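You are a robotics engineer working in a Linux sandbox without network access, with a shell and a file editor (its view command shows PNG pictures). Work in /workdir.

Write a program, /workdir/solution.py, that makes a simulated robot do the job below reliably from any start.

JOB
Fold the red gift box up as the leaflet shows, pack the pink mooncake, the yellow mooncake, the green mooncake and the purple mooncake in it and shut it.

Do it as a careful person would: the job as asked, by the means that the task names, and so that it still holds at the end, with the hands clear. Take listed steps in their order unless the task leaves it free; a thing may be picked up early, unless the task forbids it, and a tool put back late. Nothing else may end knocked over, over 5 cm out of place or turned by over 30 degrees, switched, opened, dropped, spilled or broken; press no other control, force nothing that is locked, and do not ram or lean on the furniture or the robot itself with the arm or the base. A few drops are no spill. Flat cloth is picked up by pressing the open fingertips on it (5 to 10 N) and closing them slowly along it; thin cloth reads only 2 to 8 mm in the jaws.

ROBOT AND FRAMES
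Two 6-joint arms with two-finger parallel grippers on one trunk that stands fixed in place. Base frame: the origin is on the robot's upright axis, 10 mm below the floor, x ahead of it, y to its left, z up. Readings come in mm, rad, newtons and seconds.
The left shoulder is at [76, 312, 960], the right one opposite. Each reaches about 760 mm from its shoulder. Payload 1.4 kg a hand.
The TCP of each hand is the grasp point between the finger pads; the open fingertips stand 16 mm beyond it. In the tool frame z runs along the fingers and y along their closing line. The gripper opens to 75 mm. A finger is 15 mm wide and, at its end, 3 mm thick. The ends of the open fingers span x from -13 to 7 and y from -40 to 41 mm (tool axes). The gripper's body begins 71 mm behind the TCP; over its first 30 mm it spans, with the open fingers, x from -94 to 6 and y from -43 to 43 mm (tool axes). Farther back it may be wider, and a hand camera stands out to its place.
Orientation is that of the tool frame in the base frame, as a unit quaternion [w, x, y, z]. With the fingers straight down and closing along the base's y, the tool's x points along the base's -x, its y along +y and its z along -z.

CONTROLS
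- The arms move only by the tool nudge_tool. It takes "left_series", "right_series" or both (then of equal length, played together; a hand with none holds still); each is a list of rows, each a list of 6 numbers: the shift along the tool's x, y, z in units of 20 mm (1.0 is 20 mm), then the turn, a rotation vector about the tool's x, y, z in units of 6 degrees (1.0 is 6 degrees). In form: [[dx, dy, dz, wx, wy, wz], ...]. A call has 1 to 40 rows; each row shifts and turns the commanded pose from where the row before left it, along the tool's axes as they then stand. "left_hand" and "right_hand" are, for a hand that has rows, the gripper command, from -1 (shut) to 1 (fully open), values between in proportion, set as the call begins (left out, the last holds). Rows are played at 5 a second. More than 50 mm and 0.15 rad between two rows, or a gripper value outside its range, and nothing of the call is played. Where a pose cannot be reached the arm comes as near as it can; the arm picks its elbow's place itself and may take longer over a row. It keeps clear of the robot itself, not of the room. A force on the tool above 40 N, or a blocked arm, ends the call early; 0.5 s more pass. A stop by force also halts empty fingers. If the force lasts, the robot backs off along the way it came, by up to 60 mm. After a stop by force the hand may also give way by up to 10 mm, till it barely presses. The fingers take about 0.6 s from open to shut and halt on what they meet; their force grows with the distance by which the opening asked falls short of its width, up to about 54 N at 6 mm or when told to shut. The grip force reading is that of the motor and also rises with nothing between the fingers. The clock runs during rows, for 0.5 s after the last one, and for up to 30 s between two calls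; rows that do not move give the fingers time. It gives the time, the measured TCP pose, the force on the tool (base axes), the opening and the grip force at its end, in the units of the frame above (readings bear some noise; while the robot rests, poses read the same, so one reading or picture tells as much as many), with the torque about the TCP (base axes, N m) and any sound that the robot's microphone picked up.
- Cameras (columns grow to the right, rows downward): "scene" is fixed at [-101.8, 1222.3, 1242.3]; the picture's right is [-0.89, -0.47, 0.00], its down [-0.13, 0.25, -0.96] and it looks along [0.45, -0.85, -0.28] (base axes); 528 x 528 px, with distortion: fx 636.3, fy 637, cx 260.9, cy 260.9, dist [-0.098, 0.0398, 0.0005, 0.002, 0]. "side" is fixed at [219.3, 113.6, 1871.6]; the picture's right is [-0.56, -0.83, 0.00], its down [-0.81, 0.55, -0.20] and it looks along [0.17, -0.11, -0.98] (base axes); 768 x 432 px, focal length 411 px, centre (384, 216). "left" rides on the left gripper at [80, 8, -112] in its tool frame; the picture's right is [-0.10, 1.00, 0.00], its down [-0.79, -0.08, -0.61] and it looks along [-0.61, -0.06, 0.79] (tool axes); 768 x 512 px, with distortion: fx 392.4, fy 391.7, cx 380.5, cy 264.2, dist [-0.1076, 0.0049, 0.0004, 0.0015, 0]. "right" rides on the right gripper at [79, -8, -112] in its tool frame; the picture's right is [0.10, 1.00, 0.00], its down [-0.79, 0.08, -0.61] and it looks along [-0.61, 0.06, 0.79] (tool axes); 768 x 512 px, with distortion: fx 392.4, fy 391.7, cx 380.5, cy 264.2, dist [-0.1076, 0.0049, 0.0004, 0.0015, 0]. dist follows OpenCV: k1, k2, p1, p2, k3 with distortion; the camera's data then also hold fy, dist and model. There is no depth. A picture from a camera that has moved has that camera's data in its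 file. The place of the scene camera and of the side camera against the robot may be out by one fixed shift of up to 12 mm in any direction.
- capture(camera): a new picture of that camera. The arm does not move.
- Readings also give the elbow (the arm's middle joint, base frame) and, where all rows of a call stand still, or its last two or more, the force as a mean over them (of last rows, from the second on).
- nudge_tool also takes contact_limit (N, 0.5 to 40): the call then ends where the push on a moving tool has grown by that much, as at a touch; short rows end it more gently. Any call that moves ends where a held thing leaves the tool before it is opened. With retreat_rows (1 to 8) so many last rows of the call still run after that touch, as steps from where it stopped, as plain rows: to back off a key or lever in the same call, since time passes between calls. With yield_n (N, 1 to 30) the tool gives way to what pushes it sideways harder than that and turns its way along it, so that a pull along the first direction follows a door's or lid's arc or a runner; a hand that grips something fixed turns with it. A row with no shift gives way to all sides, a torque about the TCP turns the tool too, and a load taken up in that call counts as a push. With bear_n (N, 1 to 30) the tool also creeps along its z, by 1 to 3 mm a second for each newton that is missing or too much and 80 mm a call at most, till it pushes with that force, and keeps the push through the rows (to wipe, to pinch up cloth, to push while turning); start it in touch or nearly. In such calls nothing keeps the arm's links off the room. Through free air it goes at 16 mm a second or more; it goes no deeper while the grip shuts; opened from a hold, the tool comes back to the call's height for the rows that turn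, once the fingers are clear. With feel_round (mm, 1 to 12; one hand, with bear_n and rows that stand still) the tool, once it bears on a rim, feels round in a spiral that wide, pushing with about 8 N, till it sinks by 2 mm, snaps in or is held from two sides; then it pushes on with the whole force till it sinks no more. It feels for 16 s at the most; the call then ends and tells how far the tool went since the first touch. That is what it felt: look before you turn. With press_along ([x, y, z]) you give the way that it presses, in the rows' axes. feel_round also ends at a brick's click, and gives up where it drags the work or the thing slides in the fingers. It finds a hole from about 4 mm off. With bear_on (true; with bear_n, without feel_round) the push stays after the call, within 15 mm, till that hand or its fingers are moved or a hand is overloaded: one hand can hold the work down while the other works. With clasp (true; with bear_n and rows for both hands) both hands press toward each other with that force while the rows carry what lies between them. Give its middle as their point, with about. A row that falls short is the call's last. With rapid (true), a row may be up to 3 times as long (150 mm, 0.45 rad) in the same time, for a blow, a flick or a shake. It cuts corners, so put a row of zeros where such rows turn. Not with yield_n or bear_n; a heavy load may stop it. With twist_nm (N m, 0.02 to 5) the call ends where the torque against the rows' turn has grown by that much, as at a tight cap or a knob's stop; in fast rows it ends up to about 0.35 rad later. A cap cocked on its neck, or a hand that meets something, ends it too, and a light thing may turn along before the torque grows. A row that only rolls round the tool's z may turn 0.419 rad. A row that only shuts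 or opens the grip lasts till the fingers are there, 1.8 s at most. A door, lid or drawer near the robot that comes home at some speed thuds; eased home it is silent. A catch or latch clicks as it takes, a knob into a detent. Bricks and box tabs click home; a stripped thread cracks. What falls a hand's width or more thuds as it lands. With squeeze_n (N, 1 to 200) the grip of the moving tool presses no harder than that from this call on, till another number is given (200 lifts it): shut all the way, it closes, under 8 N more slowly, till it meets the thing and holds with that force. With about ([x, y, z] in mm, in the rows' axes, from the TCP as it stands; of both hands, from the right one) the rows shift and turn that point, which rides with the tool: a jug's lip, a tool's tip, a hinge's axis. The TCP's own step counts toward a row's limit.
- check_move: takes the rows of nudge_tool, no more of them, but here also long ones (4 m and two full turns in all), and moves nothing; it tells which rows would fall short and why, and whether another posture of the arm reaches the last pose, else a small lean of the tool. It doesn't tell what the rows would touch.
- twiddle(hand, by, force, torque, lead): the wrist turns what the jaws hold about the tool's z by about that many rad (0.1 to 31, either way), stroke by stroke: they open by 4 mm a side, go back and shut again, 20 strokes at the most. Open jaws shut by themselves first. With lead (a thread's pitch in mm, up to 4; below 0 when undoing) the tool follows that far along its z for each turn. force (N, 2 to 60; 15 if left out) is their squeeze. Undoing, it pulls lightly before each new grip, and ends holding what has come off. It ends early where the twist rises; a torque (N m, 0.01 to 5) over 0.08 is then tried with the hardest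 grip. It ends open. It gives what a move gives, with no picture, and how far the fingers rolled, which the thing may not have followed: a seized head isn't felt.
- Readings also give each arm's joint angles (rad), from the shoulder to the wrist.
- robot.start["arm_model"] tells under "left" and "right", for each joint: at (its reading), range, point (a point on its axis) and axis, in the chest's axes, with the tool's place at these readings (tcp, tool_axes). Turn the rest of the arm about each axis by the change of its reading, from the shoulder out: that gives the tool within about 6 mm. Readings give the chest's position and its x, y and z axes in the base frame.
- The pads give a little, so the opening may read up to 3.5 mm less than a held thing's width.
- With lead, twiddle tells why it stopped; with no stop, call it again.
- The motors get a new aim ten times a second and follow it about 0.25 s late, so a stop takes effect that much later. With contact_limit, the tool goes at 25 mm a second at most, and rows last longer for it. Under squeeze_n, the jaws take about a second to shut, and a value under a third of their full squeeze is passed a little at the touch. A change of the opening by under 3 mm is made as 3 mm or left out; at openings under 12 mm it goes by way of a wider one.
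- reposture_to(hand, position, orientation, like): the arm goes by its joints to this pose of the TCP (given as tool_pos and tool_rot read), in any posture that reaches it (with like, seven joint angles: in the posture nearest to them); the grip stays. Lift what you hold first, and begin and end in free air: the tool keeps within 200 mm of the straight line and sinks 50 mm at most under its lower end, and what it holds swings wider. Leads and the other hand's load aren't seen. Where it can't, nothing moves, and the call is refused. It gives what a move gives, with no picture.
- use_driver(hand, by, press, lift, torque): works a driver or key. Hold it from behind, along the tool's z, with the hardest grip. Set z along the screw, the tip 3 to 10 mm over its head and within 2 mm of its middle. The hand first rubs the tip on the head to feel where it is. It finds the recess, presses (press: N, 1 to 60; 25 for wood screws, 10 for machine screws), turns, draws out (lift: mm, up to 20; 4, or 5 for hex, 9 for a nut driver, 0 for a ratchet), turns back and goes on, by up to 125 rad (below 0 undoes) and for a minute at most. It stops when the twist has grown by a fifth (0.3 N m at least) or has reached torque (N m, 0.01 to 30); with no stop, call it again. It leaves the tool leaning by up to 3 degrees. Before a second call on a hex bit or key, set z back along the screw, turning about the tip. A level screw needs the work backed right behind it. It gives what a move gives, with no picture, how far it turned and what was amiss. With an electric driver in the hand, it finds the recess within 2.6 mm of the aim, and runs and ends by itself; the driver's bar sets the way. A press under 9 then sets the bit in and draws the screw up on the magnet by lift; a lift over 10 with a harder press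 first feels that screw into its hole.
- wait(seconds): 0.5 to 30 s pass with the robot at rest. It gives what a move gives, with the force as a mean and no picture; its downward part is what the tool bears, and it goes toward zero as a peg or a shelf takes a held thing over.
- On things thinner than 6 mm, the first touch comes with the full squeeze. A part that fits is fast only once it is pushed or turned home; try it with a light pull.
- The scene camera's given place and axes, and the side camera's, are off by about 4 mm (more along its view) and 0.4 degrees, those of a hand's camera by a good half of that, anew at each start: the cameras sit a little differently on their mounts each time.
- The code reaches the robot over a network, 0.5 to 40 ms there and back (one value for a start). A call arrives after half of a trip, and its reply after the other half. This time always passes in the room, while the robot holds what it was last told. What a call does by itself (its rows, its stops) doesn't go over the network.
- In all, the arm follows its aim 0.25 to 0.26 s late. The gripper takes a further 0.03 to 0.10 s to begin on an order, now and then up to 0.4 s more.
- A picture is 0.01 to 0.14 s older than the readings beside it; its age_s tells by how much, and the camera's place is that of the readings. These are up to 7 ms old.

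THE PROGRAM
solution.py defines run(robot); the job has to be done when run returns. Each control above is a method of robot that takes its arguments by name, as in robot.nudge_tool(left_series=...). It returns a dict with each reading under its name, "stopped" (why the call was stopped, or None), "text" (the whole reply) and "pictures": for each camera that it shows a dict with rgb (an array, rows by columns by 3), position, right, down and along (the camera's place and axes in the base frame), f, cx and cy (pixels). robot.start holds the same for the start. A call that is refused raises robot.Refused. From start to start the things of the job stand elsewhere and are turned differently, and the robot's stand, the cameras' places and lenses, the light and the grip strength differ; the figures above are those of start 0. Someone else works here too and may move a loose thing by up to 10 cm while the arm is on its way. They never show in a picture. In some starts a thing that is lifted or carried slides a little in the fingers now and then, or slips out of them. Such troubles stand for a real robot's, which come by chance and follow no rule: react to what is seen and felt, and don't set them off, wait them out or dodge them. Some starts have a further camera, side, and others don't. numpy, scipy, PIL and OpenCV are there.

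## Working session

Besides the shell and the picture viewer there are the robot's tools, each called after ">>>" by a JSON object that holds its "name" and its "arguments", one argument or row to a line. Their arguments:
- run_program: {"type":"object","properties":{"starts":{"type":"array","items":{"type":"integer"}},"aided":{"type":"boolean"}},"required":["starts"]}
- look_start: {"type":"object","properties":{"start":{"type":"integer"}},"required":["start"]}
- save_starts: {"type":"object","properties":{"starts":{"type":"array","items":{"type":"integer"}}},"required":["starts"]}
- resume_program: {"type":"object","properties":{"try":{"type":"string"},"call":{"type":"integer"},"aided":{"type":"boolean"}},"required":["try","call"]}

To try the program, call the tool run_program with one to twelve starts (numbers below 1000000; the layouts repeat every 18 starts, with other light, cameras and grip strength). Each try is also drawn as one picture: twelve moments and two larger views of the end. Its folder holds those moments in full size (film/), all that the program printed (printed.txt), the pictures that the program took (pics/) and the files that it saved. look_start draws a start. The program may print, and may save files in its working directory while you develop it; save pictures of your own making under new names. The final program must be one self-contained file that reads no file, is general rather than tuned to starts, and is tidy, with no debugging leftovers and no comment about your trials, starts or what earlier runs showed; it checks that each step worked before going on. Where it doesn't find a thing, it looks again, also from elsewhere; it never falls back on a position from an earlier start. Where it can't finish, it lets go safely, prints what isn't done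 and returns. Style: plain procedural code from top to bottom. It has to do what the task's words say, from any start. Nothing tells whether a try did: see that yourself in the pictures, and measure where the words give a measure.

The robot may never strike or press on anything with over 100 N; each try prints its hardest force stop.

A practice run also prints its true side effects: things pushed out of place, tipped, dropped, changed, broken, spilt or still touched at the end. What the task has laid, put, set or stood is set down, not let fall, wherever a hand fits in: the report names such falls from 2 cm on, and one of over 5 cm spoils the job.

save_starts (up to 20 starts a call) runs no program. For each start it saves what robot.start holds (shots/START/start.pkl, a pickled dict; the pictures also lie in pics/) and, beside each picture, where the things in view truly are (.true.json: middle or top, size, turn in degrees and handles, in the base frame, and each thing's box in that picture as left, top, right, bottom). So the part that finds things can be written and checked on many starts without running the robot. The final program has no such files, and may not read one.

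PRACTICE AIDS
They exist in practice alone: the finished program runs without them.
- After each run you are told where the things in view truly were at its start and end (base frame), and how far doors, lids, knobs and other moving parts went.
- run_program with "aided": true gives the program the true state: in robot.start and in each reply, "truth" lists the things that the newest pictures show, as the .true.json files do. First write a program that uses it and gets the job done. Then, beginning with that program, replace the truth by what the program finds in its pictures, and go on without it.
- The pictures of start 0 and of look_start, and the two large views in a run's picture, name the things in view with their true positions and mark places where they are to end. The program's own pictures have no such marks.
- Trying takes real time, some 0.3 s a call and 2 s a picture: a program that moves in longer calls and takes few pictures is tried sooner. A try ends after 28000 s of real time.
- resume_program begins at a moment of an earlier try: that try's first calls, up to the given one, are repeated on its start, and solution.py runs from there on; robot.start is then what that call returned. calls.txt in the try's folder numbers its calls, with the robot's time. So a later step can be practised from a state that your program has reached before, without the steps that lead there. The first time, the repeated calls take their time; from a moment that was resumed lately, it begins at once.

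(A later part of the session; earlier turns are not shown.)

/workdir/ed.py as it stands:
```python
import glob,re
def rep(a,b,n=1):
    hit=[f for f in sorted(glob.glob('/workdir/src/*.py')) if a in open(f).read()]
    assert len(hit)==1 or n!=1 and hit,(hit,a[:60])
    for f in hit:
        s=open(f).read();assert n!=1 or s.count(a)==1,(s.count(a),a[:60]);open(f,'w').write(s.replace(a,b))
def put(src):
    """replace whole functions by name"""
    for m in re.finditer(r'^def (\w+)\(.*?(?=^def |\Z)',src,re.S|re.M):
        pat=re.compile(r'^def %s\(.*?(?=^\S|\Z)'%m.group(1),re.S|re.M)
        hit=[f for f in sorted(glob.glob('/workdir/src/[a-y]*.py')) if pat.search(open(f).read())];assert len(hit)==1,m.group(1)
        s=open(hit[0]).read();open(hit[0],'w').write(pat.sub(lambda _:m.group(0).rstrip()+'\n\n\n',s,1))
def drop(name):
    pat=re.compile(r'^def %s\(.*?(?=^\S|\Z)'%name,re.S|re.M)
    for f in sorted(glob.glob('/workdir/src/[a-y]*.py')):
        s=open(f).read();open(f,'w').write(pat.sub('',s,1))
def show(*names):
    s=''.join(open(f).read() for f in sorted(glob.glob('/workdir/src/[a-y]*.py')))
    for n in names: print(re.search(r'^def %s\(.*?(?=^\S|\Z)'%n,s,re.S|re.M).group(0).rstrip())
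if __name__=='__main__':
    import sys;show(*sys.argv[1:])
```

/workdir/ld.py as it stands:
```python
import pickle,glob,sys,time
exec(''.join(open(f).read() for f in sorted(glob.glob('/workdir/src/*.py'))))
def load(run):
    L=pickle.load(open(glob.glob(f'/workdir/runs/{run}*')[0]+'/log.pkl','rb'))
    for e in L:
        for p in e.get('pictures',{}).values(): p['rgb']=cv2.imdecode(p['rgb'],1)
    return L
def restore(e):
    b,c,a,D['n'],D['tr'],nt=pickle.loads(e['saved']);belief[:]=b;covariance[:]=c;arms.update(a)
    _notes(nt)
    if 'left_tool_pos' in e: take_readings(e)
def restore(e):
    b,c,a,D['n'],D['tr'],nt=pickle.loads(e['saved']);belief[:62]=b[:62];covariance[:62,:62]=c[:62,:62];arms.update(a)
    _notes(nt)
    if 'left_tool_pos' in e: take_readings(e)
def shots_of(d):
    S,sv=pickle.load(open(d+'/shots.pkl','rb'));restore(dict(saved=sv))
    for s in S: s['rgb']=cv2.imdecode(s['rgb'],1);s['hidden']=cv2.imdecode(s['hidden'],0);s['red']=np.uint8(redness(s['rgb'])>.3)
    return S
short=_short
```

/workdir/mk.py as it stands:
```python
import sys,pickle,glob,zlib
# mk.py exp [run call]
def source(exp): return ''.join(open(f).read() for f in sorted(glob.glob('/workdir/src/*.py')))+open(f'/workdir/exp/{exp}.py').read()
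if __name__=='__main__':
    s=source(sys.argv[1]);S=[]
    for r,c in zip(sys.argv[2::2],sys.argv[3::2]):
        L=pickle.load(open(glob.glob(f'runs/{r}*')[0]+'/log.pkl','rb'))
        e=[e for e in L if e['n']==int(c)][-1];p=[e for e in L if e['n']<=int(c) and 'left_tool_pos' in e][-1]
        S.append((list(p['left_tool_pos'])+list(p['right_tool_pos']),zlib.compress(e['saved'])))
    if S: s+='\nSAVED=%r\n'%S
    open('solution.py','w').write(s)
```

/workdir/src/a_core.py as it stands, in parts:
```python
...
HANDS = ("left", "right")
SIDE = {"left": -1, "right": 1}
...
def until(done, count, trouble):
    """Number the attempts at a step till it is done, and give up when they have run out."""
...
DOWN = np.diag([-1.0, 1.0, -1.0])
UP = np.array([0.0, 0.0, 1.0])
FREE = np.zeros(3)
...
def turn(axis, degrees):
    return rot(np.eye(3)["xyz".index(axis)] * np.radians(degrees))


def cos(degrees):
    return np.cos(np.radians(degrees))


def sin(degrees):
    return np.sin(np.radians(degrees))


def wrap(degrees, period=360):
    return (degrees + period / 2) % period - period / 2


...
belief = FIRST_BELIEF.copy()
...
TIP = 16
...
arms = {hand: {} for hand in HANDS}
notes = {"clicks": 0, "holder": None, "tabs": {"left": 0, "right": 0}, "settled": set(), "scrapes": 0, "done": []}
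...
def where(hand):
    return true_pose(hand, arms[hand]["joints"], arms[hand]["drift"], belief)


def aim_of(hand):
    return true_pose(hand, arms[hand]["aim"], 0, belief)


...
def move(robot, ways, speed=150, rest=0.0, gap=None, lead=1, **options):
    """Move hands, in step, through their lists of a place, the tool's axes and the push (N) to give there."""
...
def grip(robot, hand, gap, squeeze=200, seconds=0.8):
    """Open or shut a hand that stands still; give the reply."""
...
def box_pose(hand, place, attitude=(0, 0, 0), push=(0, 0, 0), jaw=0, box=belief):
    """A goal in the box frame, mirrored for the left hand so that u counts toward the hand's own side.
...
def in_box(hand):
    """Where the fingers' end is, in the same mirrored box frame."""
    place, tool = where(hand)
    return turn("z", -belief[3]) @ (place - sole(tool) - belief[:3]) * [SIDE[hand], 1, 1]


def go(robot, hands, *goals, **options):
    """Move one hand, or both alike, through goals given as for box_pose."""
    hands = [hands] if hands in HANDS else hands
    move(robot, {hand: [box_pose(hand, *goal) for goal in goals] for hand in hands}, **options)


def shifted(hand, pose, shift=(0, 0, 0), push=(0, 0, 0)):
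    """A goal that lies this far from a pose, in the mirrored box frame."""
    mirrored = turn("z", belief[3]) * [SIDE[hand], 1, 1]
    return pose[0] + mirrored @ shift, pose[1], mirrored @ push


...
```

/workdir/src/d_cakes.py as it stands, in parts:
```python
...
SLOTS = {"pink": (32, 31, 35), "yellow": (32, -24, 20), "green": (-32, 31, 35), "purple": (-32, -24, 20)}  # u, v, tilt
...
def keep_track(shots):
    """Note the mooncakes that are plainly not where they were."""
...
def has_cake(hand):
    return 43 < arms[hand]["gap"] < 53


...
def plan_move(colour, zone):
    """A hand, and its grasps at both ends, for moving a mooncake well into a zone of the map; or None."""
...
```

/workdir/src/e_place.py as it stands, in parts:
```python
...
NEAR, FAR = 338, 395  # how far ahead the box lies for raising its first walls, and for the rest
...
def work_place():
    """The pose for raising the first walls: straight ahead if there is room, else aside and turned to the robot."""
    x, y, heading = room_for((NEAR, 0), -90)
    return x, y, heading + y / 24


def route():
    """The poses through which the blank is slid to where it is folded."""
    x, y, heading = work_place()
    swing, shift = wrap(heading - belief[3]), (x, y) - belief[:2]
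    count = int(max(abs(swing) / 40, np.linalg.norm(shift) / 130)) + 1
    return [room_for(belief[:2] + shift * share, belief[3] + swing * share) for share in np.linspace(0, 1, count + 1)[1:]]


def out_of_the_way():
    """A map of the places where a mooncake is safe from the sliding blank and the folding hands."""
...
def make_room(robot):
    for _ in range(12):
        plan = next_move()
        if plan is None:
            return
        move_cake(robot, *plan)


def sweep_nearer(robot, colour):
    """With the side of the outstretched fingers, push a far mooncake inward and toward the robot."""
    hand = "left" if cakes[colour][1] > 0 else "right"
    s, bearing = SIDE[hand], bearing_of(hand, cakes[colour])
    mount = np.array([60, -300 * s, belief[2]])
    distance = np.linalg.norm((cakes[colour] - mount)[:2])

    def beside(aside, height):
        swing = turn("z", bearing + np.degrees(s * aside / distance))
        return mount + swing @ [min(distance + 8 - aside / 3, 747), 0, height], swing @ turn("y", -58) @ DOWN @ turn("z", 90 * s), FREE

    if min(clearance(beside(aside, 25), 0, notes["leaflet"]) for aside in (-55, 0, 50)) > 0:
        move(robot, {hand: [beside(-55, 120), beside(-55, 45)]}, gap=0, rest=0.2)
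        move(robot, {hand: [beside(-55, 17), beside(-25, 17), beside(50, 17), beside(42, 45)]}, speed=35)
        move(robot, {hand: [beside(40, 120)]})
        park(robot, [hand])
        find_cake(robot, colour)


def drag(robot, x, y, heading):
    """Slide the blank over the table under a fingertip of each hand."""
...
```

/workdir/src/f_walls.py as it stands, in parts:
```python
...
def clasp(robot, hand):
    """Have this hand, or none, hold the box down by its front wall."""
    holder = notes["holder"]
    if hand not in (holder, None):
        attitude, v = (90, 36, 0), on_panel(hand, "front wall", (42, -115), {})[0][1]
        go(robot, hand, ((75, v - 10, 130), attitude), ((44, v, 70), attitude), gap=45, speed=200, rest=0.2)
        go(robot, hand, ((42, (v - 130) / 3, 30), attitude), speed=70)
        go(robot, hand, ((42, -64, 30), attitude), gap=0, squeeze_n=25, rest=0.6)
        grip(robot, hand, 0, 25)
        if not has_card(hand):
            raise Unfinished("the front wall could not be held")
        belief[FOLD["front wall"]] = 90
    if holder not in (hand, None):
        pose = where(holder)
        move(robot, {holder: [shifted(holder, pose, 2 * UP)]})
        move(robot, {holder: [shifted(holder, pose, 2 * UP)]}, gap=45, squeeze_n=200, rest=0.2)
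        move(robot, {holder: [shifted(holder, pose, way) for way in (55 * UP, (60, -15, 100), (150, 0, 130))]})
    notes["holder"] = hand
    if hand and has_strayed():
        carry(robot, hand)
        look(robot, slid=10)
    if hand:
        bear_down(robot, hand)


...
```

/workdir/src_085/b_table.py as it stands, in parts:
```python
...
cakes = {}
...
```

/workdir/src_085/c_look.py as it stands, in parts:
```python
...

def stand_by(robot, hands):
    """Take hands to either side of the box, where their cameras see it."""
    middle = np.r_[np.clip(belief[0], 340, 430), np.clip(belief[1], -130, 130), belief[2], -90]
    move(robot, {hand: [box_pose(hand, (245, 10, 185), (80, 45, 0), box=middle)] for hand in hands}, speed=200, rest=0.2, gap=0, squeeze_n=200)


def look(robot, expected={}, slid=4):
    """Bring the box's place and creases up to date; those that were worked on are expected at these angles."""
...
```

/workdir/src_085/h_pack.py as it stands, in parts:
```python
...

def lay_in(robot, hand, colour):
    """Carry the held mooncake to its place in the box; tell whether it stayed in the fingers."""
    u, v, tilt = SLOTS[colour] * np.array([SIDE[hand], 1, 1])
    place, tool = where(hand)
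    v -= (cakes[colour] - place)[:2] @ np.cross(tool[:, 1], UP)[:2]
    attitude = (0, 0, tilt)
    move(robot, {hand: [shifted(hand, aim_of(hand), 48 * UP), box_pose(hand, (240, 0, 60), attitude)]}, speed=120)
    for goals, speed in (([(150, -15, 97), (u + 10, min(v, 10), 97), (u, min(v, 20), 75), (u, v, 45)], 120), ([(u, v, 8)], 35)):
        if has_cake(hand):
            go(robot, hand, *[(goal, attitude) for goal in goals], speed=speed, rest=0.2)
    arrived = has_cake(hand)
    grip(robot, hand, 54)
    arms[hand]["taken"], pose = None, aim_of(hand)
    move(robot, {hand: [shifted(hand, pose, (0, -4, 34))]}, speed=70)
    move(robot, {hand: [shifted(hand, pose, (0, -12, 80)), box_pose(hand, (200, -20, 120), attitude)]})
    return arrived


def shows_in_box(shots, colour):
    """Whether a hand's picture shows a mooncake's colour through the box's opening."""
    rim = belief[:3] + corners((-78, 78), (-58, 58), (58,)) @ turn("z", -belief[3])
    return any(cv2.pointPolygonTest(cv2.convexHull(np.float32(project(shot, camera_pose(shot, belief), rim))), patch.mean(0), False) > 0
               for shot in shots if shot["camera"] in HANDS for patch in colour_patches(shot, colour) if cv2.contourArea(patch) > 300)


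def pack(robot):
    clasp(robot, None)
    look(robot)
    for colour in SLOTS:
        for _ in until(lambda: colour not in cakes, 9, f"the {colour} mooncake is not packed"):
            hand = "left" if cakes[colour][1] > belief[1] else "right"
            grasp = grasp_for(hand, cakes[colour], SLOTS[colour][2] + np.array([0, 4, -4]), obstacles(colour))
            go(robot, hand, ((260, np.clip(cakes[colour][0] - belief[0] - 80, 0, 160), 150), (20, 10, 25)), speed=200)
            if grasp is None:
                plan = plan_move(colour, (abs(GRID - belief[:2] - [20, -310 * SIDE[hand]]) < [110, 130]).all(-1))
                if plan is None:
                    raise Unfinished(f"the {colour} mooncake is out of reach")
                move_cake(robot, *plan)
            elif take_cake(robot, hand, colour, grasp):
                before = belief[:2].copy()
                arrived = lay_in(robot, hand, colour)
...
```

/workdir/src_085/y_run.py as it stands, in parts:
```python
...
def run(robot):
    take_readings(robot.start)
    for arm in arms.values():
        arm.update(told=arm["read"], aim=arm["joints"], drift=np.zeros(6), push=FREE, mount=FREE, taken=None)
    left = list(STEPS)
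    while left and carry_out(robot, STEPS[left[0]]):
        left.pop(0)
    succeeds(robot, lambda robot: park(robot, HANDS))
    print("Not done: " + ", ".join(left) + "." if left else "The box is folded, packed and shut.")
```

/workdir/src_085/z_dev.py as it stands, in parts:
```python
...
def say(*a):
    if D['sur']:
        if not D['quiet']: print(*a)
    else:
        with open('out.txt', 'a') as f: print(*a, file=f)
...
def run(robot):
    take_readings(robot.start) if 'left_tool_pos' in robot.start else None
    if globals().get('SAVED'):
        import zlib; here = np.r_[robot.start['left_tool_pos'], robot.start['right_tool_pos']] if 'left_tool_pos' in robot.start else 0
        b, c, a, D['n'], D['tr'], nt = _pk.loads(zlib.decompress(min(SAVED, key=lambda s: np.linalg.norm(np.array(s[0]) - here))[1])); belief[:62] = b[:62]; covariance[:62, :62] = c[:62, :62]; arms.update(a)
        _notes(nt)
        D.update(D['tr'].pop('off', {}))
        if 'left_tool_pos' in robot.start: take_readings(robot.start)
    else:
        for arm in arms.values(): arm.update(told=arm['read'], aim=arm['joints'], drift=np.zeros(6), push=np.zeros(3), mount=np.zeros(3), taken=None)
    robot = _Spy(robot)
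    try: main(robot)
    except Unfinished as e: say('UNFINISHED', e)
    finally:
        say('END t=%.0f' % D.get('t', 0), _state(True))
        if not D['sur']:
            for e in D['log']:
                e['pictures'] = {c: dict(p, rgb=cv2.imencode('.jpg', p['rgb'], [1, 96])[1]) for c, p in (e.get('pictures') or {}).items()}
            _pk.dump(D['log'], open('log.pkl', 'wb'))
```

```bash
cd /workdir && grep -hE "lay_in [lr]\(-?3[0-9] -?[0-9]+ 8\)" runs/08[0569]*/out.txt runs/079*/out.txt | sed -E 's/.*\((-?3[0-9]) (-?[0-9]+) 8\)e\(\S+ \S+ (\S+)\)F\(\S+ \S+ ([-0-9]+)\).*/\3,\4/' | sort -n | tr '\n' ' '; echo; python3 - <<'E'
import re,glob,numpy as np
for d in sorted(glob.glob('/workdir/runs/08[569]*')):
    box=None;o=[];last=None
    for l in open(d+'/out.txt'):
        m=re.search(r'RGB=(-?\d+),(-?\d+),(\d+)/(-?\d+)',l)
        if m: box=list(map(float,m.groups()))
        if 'lay_in' in l and re.search(r' (45|8)\)e',l):
            m=re.findall(r'M=(-?\d+),(-?\d+),(\d+)/(-?\d+)(t\d+)?',l)
            if m:
                x,y,z,w=map(float,m[-1][:4]);a=np.radians(box[3]);dx,dy=x-box[0],y-box[1]
                s='%.0f,%.0f'%(dx*np.cos(a)+dy*np.sin(a),-dx*np.sin(a)+dy*np.cos(a))
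                o.append('z%.0f'%(z-box[2])+(m[-1][4] if m[-1][4]>'t2' or len(m[-1][4])>2 else '') if ' 45)e' in l else s+'/%.0f |'%((w-box[3]+45)%90-45))
    print(d[-3:],*o)
E
```

```text
-1,2 0,1 0,1 0,2 0,2 0,2 0,3 0,4 1,1 1,1 1,1 1,1 1,2 1,2 1,4 2,1 2,2 2,2 2,3 2,3 2,3 2,4 2,5 3,1 3,2 3,2 3,3 3,3 3,3 3,3 3,3 3,4 3,4 3,4 3,4 3,5 3,5 3,5 4,3 4,3 4,3 4,3 4,3 4,3 4,3 4,4 4,4 4,4 4,4 4,4 4,4 4,5 4,5 4,5 4,6 5,3 5,4 5,4 5,4 5,4 5,4 5,4 5,4 5,4 5,4 5,5 5,5 5,6 6,4 6,4 6,4 6,5 6,5 6,5 6,5 6,5 6,5 6,7 6,8 7,4 7,5 7,6 7,6 7,6 7,6 7,7 8,5 8,6 8,6 8,6 8,6 9,6 9,7 9,7 9,8 10,7 10,8 11,8 11,8 11,9 13,10 
t18 z43 31,30/1 | z43 34,-22/-1 | z42 -33,33/-1 | z45 -35,-25/0 |
t19
t21 z41 34,29/1 | z44 31,-24/-1 | z39 -28,34/-1 | z42 -32,-23/0 |
t22 z38 31,31/1 | z40 33,-25/-1 | z42 -31,30/0 | z41 -32,-25/0 |
t25 z42 29,30/1 | z46 33,-26/-1 | z43 -32,31/-1 | z45 -34,-26/0 |
t26 z36 29,35/1 | z40 34,-22/-1 | z42 -35,31/0 | z40 -35,-24/0 |
t28 z41t5 26,30/2 | z42 31,-26/1 | z40 -33,32/0 | z37 -36,-26/0 |
t29 z46 29,30/1 | z39 30,-24/-1 |
t31 z43 29,31/1 | z42 34,-25/0 | z41 -31,36/0 | z43 -32,-25/3 |
t32 z43 29,30/0 | z40 30,-26/-1 | z43 -31,32/-1 | z42 -34,-24/1 |
t37 z39 30,28/1 |
t38 z38 27,36/1 | z39 31,-21/0 | z44 -31,32/0 | z42 -32,-21/1 |
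t41 z41 29,29/1 | z47 30,-29/0 | z35 -32,37/-1 | z36 -37,-25/1 |
t42 z39 28,35/1 | z35 30,-26/0 | z39t5 -32,30/-1 | z37 -36,-25/0 |
t45 z42 29,30/1 | z42 32,-24/1 | z34 -31,33/0 | z39 -32,-27/1 |
t47 z46 31,27/2 | z40 34,-26/1 | z44 -29,29/1 | z45 -29,-29/2 |
t48 z37 31,33/1 | z45 33,-23/0 | z39 -30,32/0 | z44 -32,-26/1 |
t51 z41 30,27/2 | z44 34,-26/0 | z41 -31,28/-1 | z39 -35,-24/1 |
t52 z42 33,30/0 | z40 36,-25/1 | z38 -33,35/0 | z42 -33,-25/2 |
t53 z47 32,25/0 | z42 31,-23/0 | z40t3 -31,30/0 | z38t3 -33,-25/-1 |
109 z40 29,32/0 | z46 31,-25/0 | z44 -32,29/-1 | z46 -34,-30/0 |
t55 z47 30,29/0 | z43t5 33,-21/-1 | z43 -32,33/1 | z46 -31,-23/0 |
t73 z45 29,33/1 | z42 35,-22/1 | z41 -34,33/2 | z44 -32,-22/-1 |
```

```bash
cd /workdir && python3 - <<'E'
from ed import *
put('''def lay_in(robot, hand, colour):
    """Carry the held mooncake to its place in the box; tell whether it stayed in the fingers."""
    u, v, tilt = SLOTS[colour] * np.array([SIDE[hand], 1, 1])
    (place, tool), attitude, snug, low = where(hand), (0, 0, tilt), 7 * (v > 0), in_box(hand)[2]
    v -= (cakes[colour] - place)[:2] @ np.cross(tool[:, 1], UP)[:2]
    move(robot, {hand: [shifted(hand, aim_of(hand), 48 * UP), box_pose(hand, (240, 0, 60), attitude)]}, speed=120)
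    if has_cake(hand):
        way = (150, -15, 97), (u + 10, min(v, 10), 97), (u, min(v, 20), 75), (u, v, 45)
        go(robot, hand, *[(goal, attitude) for goal in way], speed=120, rest=0.2)
    for way in (((u, v, low + 24), (u, v + snug, low + 14), (u, v + snug, low + 8)), ((u, v + snug, low + 3),), ((u, v + snug, low - 1),)):
        if has_cake(hand):
            go(robot, hand, *[(goal, attitude) for goal in way], speed=35, rest=0.2)
            if arms[hand]["force"][2] > 3.5:
                break
    arrived = has_cake(hand)
    grip(robot, hand, 54)
    arms[hand]["taken"], pose = None, aim_of(hand)
    move(robot, {hand: [shifted(hand, pose, (0, -4, 34))]}, speed=70)
    move(robot, {hand: [shifted(hand, pose, (0, -12, 80)), box_pose(hand, (200, -20, 120), attitude)]})
    return arrived

def over(x, y, yaw, tilt, height, back=0):
    """A goal for a hand that holds a mooncake this high above the table, or is drawn back from there."""
    tool = turn("z", yaw) @ turn("y", -tilt) @ DOWN
    return [x, y, belief[2]] + turn("z", yaw) @ [-tilt / 7, 0, 10 + height] - back * tool[:, 2], tool, FREE

def start_afresh(robot, hands=HANDS):
    """Tell hands to be where they have got to, so that their commands are known again after a stop."""
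    for hand in hands:
        arm = arms[hand]
        place, tool = arm["read"]
        arm.update(told=arm["read"], aim=arm["joints"], drift=np.zeros(6), push=FREE, unsure=False)
        try:
            robot.reposture_to(hand=hand, position=(place - TIP * tool[:, 2]).tolist(), like=np.insert(arm["joints"], 2, 0).tolist(),
                               orientation=np.roll(Rotation.from_matrix(tool).as_quat(), 1).tolist())
        except robot.Refused:
            say('REFUSED')
            arm["unsure"] = True

def lay_ready(robot):
    def in_place():
        pose = route()[0]
        return np.abs((pose[:2] - belief[:2]) / [12, 20]).max() < 1 and abs(wrap(pose[2] - belief[3])) < 5

    look(robot)
    make_room(robot)
    for _ in until(lambda: in_place() and not too_far(), 14, "the things could not be laid ready"):
        if in_place():
            sweep_nearer(robot, too_far()[0])
        else:
            drag(robot, *route()[0])
        keep_track(look(robot, slid=20))
        make_room(robot)
    notes["place"] = np.maximum(work_place(), [FAR, -np.inf, -np.inf])
''')
rep('''def sweep_nearer(robot, colour):''','''def too_far():
    """The mooncakes that lie beyond where a hand can grasp them."""
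    return [colour for colour, (x, y, _) in cakes.items()
            if np.hypot(x - 60, abs(y) - 300) > 620 and not plan_move(colour, out_of_the_way())]


def sweep_nearer(robot, colour):''')
rep('''    stand_by(robot, hands)
    shots =''','''    stand_by(robot, hands)
    start_afresh(robot, [hand for hand in hands if arms[hand]["unsure"]])
    shots =''')
rep('mount=FREE, taken=None)','mount=FREE, taken=None, unsure=False)')
rep('mount=np.zeros(3), taken=None)','mount=np.zeros(3), taken=None, unsure=False)')
rep('''        move(robot, {holder: [shifted(holder, pose, 2 * UP)]}, gap=45, squeeze_n=200, rest=0.2)
''','''        grip(robot, holder, 45, seconds=0.4)
''')
E
python3 plan.py | cut -c1-90 | grep -v "left \[\]"; for k in 0 3 10 11 13; do python3 fake.py $k | cut -c1-60; done; python3 mk.py j && python3 -c "import solution"
```

```text
0 total 673 s 304 calls; set_down e2 c126; set_back e4 c108;
3 total 664 s 300 calls; stand_by e6 c55; set_back e4 c115;
10 total 683 s 308 calls; let_go e0 c2; set_back e4 c112;
11 total 722 s 323 calls; take_cake e6 c17; let_go e0 c-3; f
13 total 677 s 304 calls; stand_by e7 c55; let_go e0 c4; fro
```

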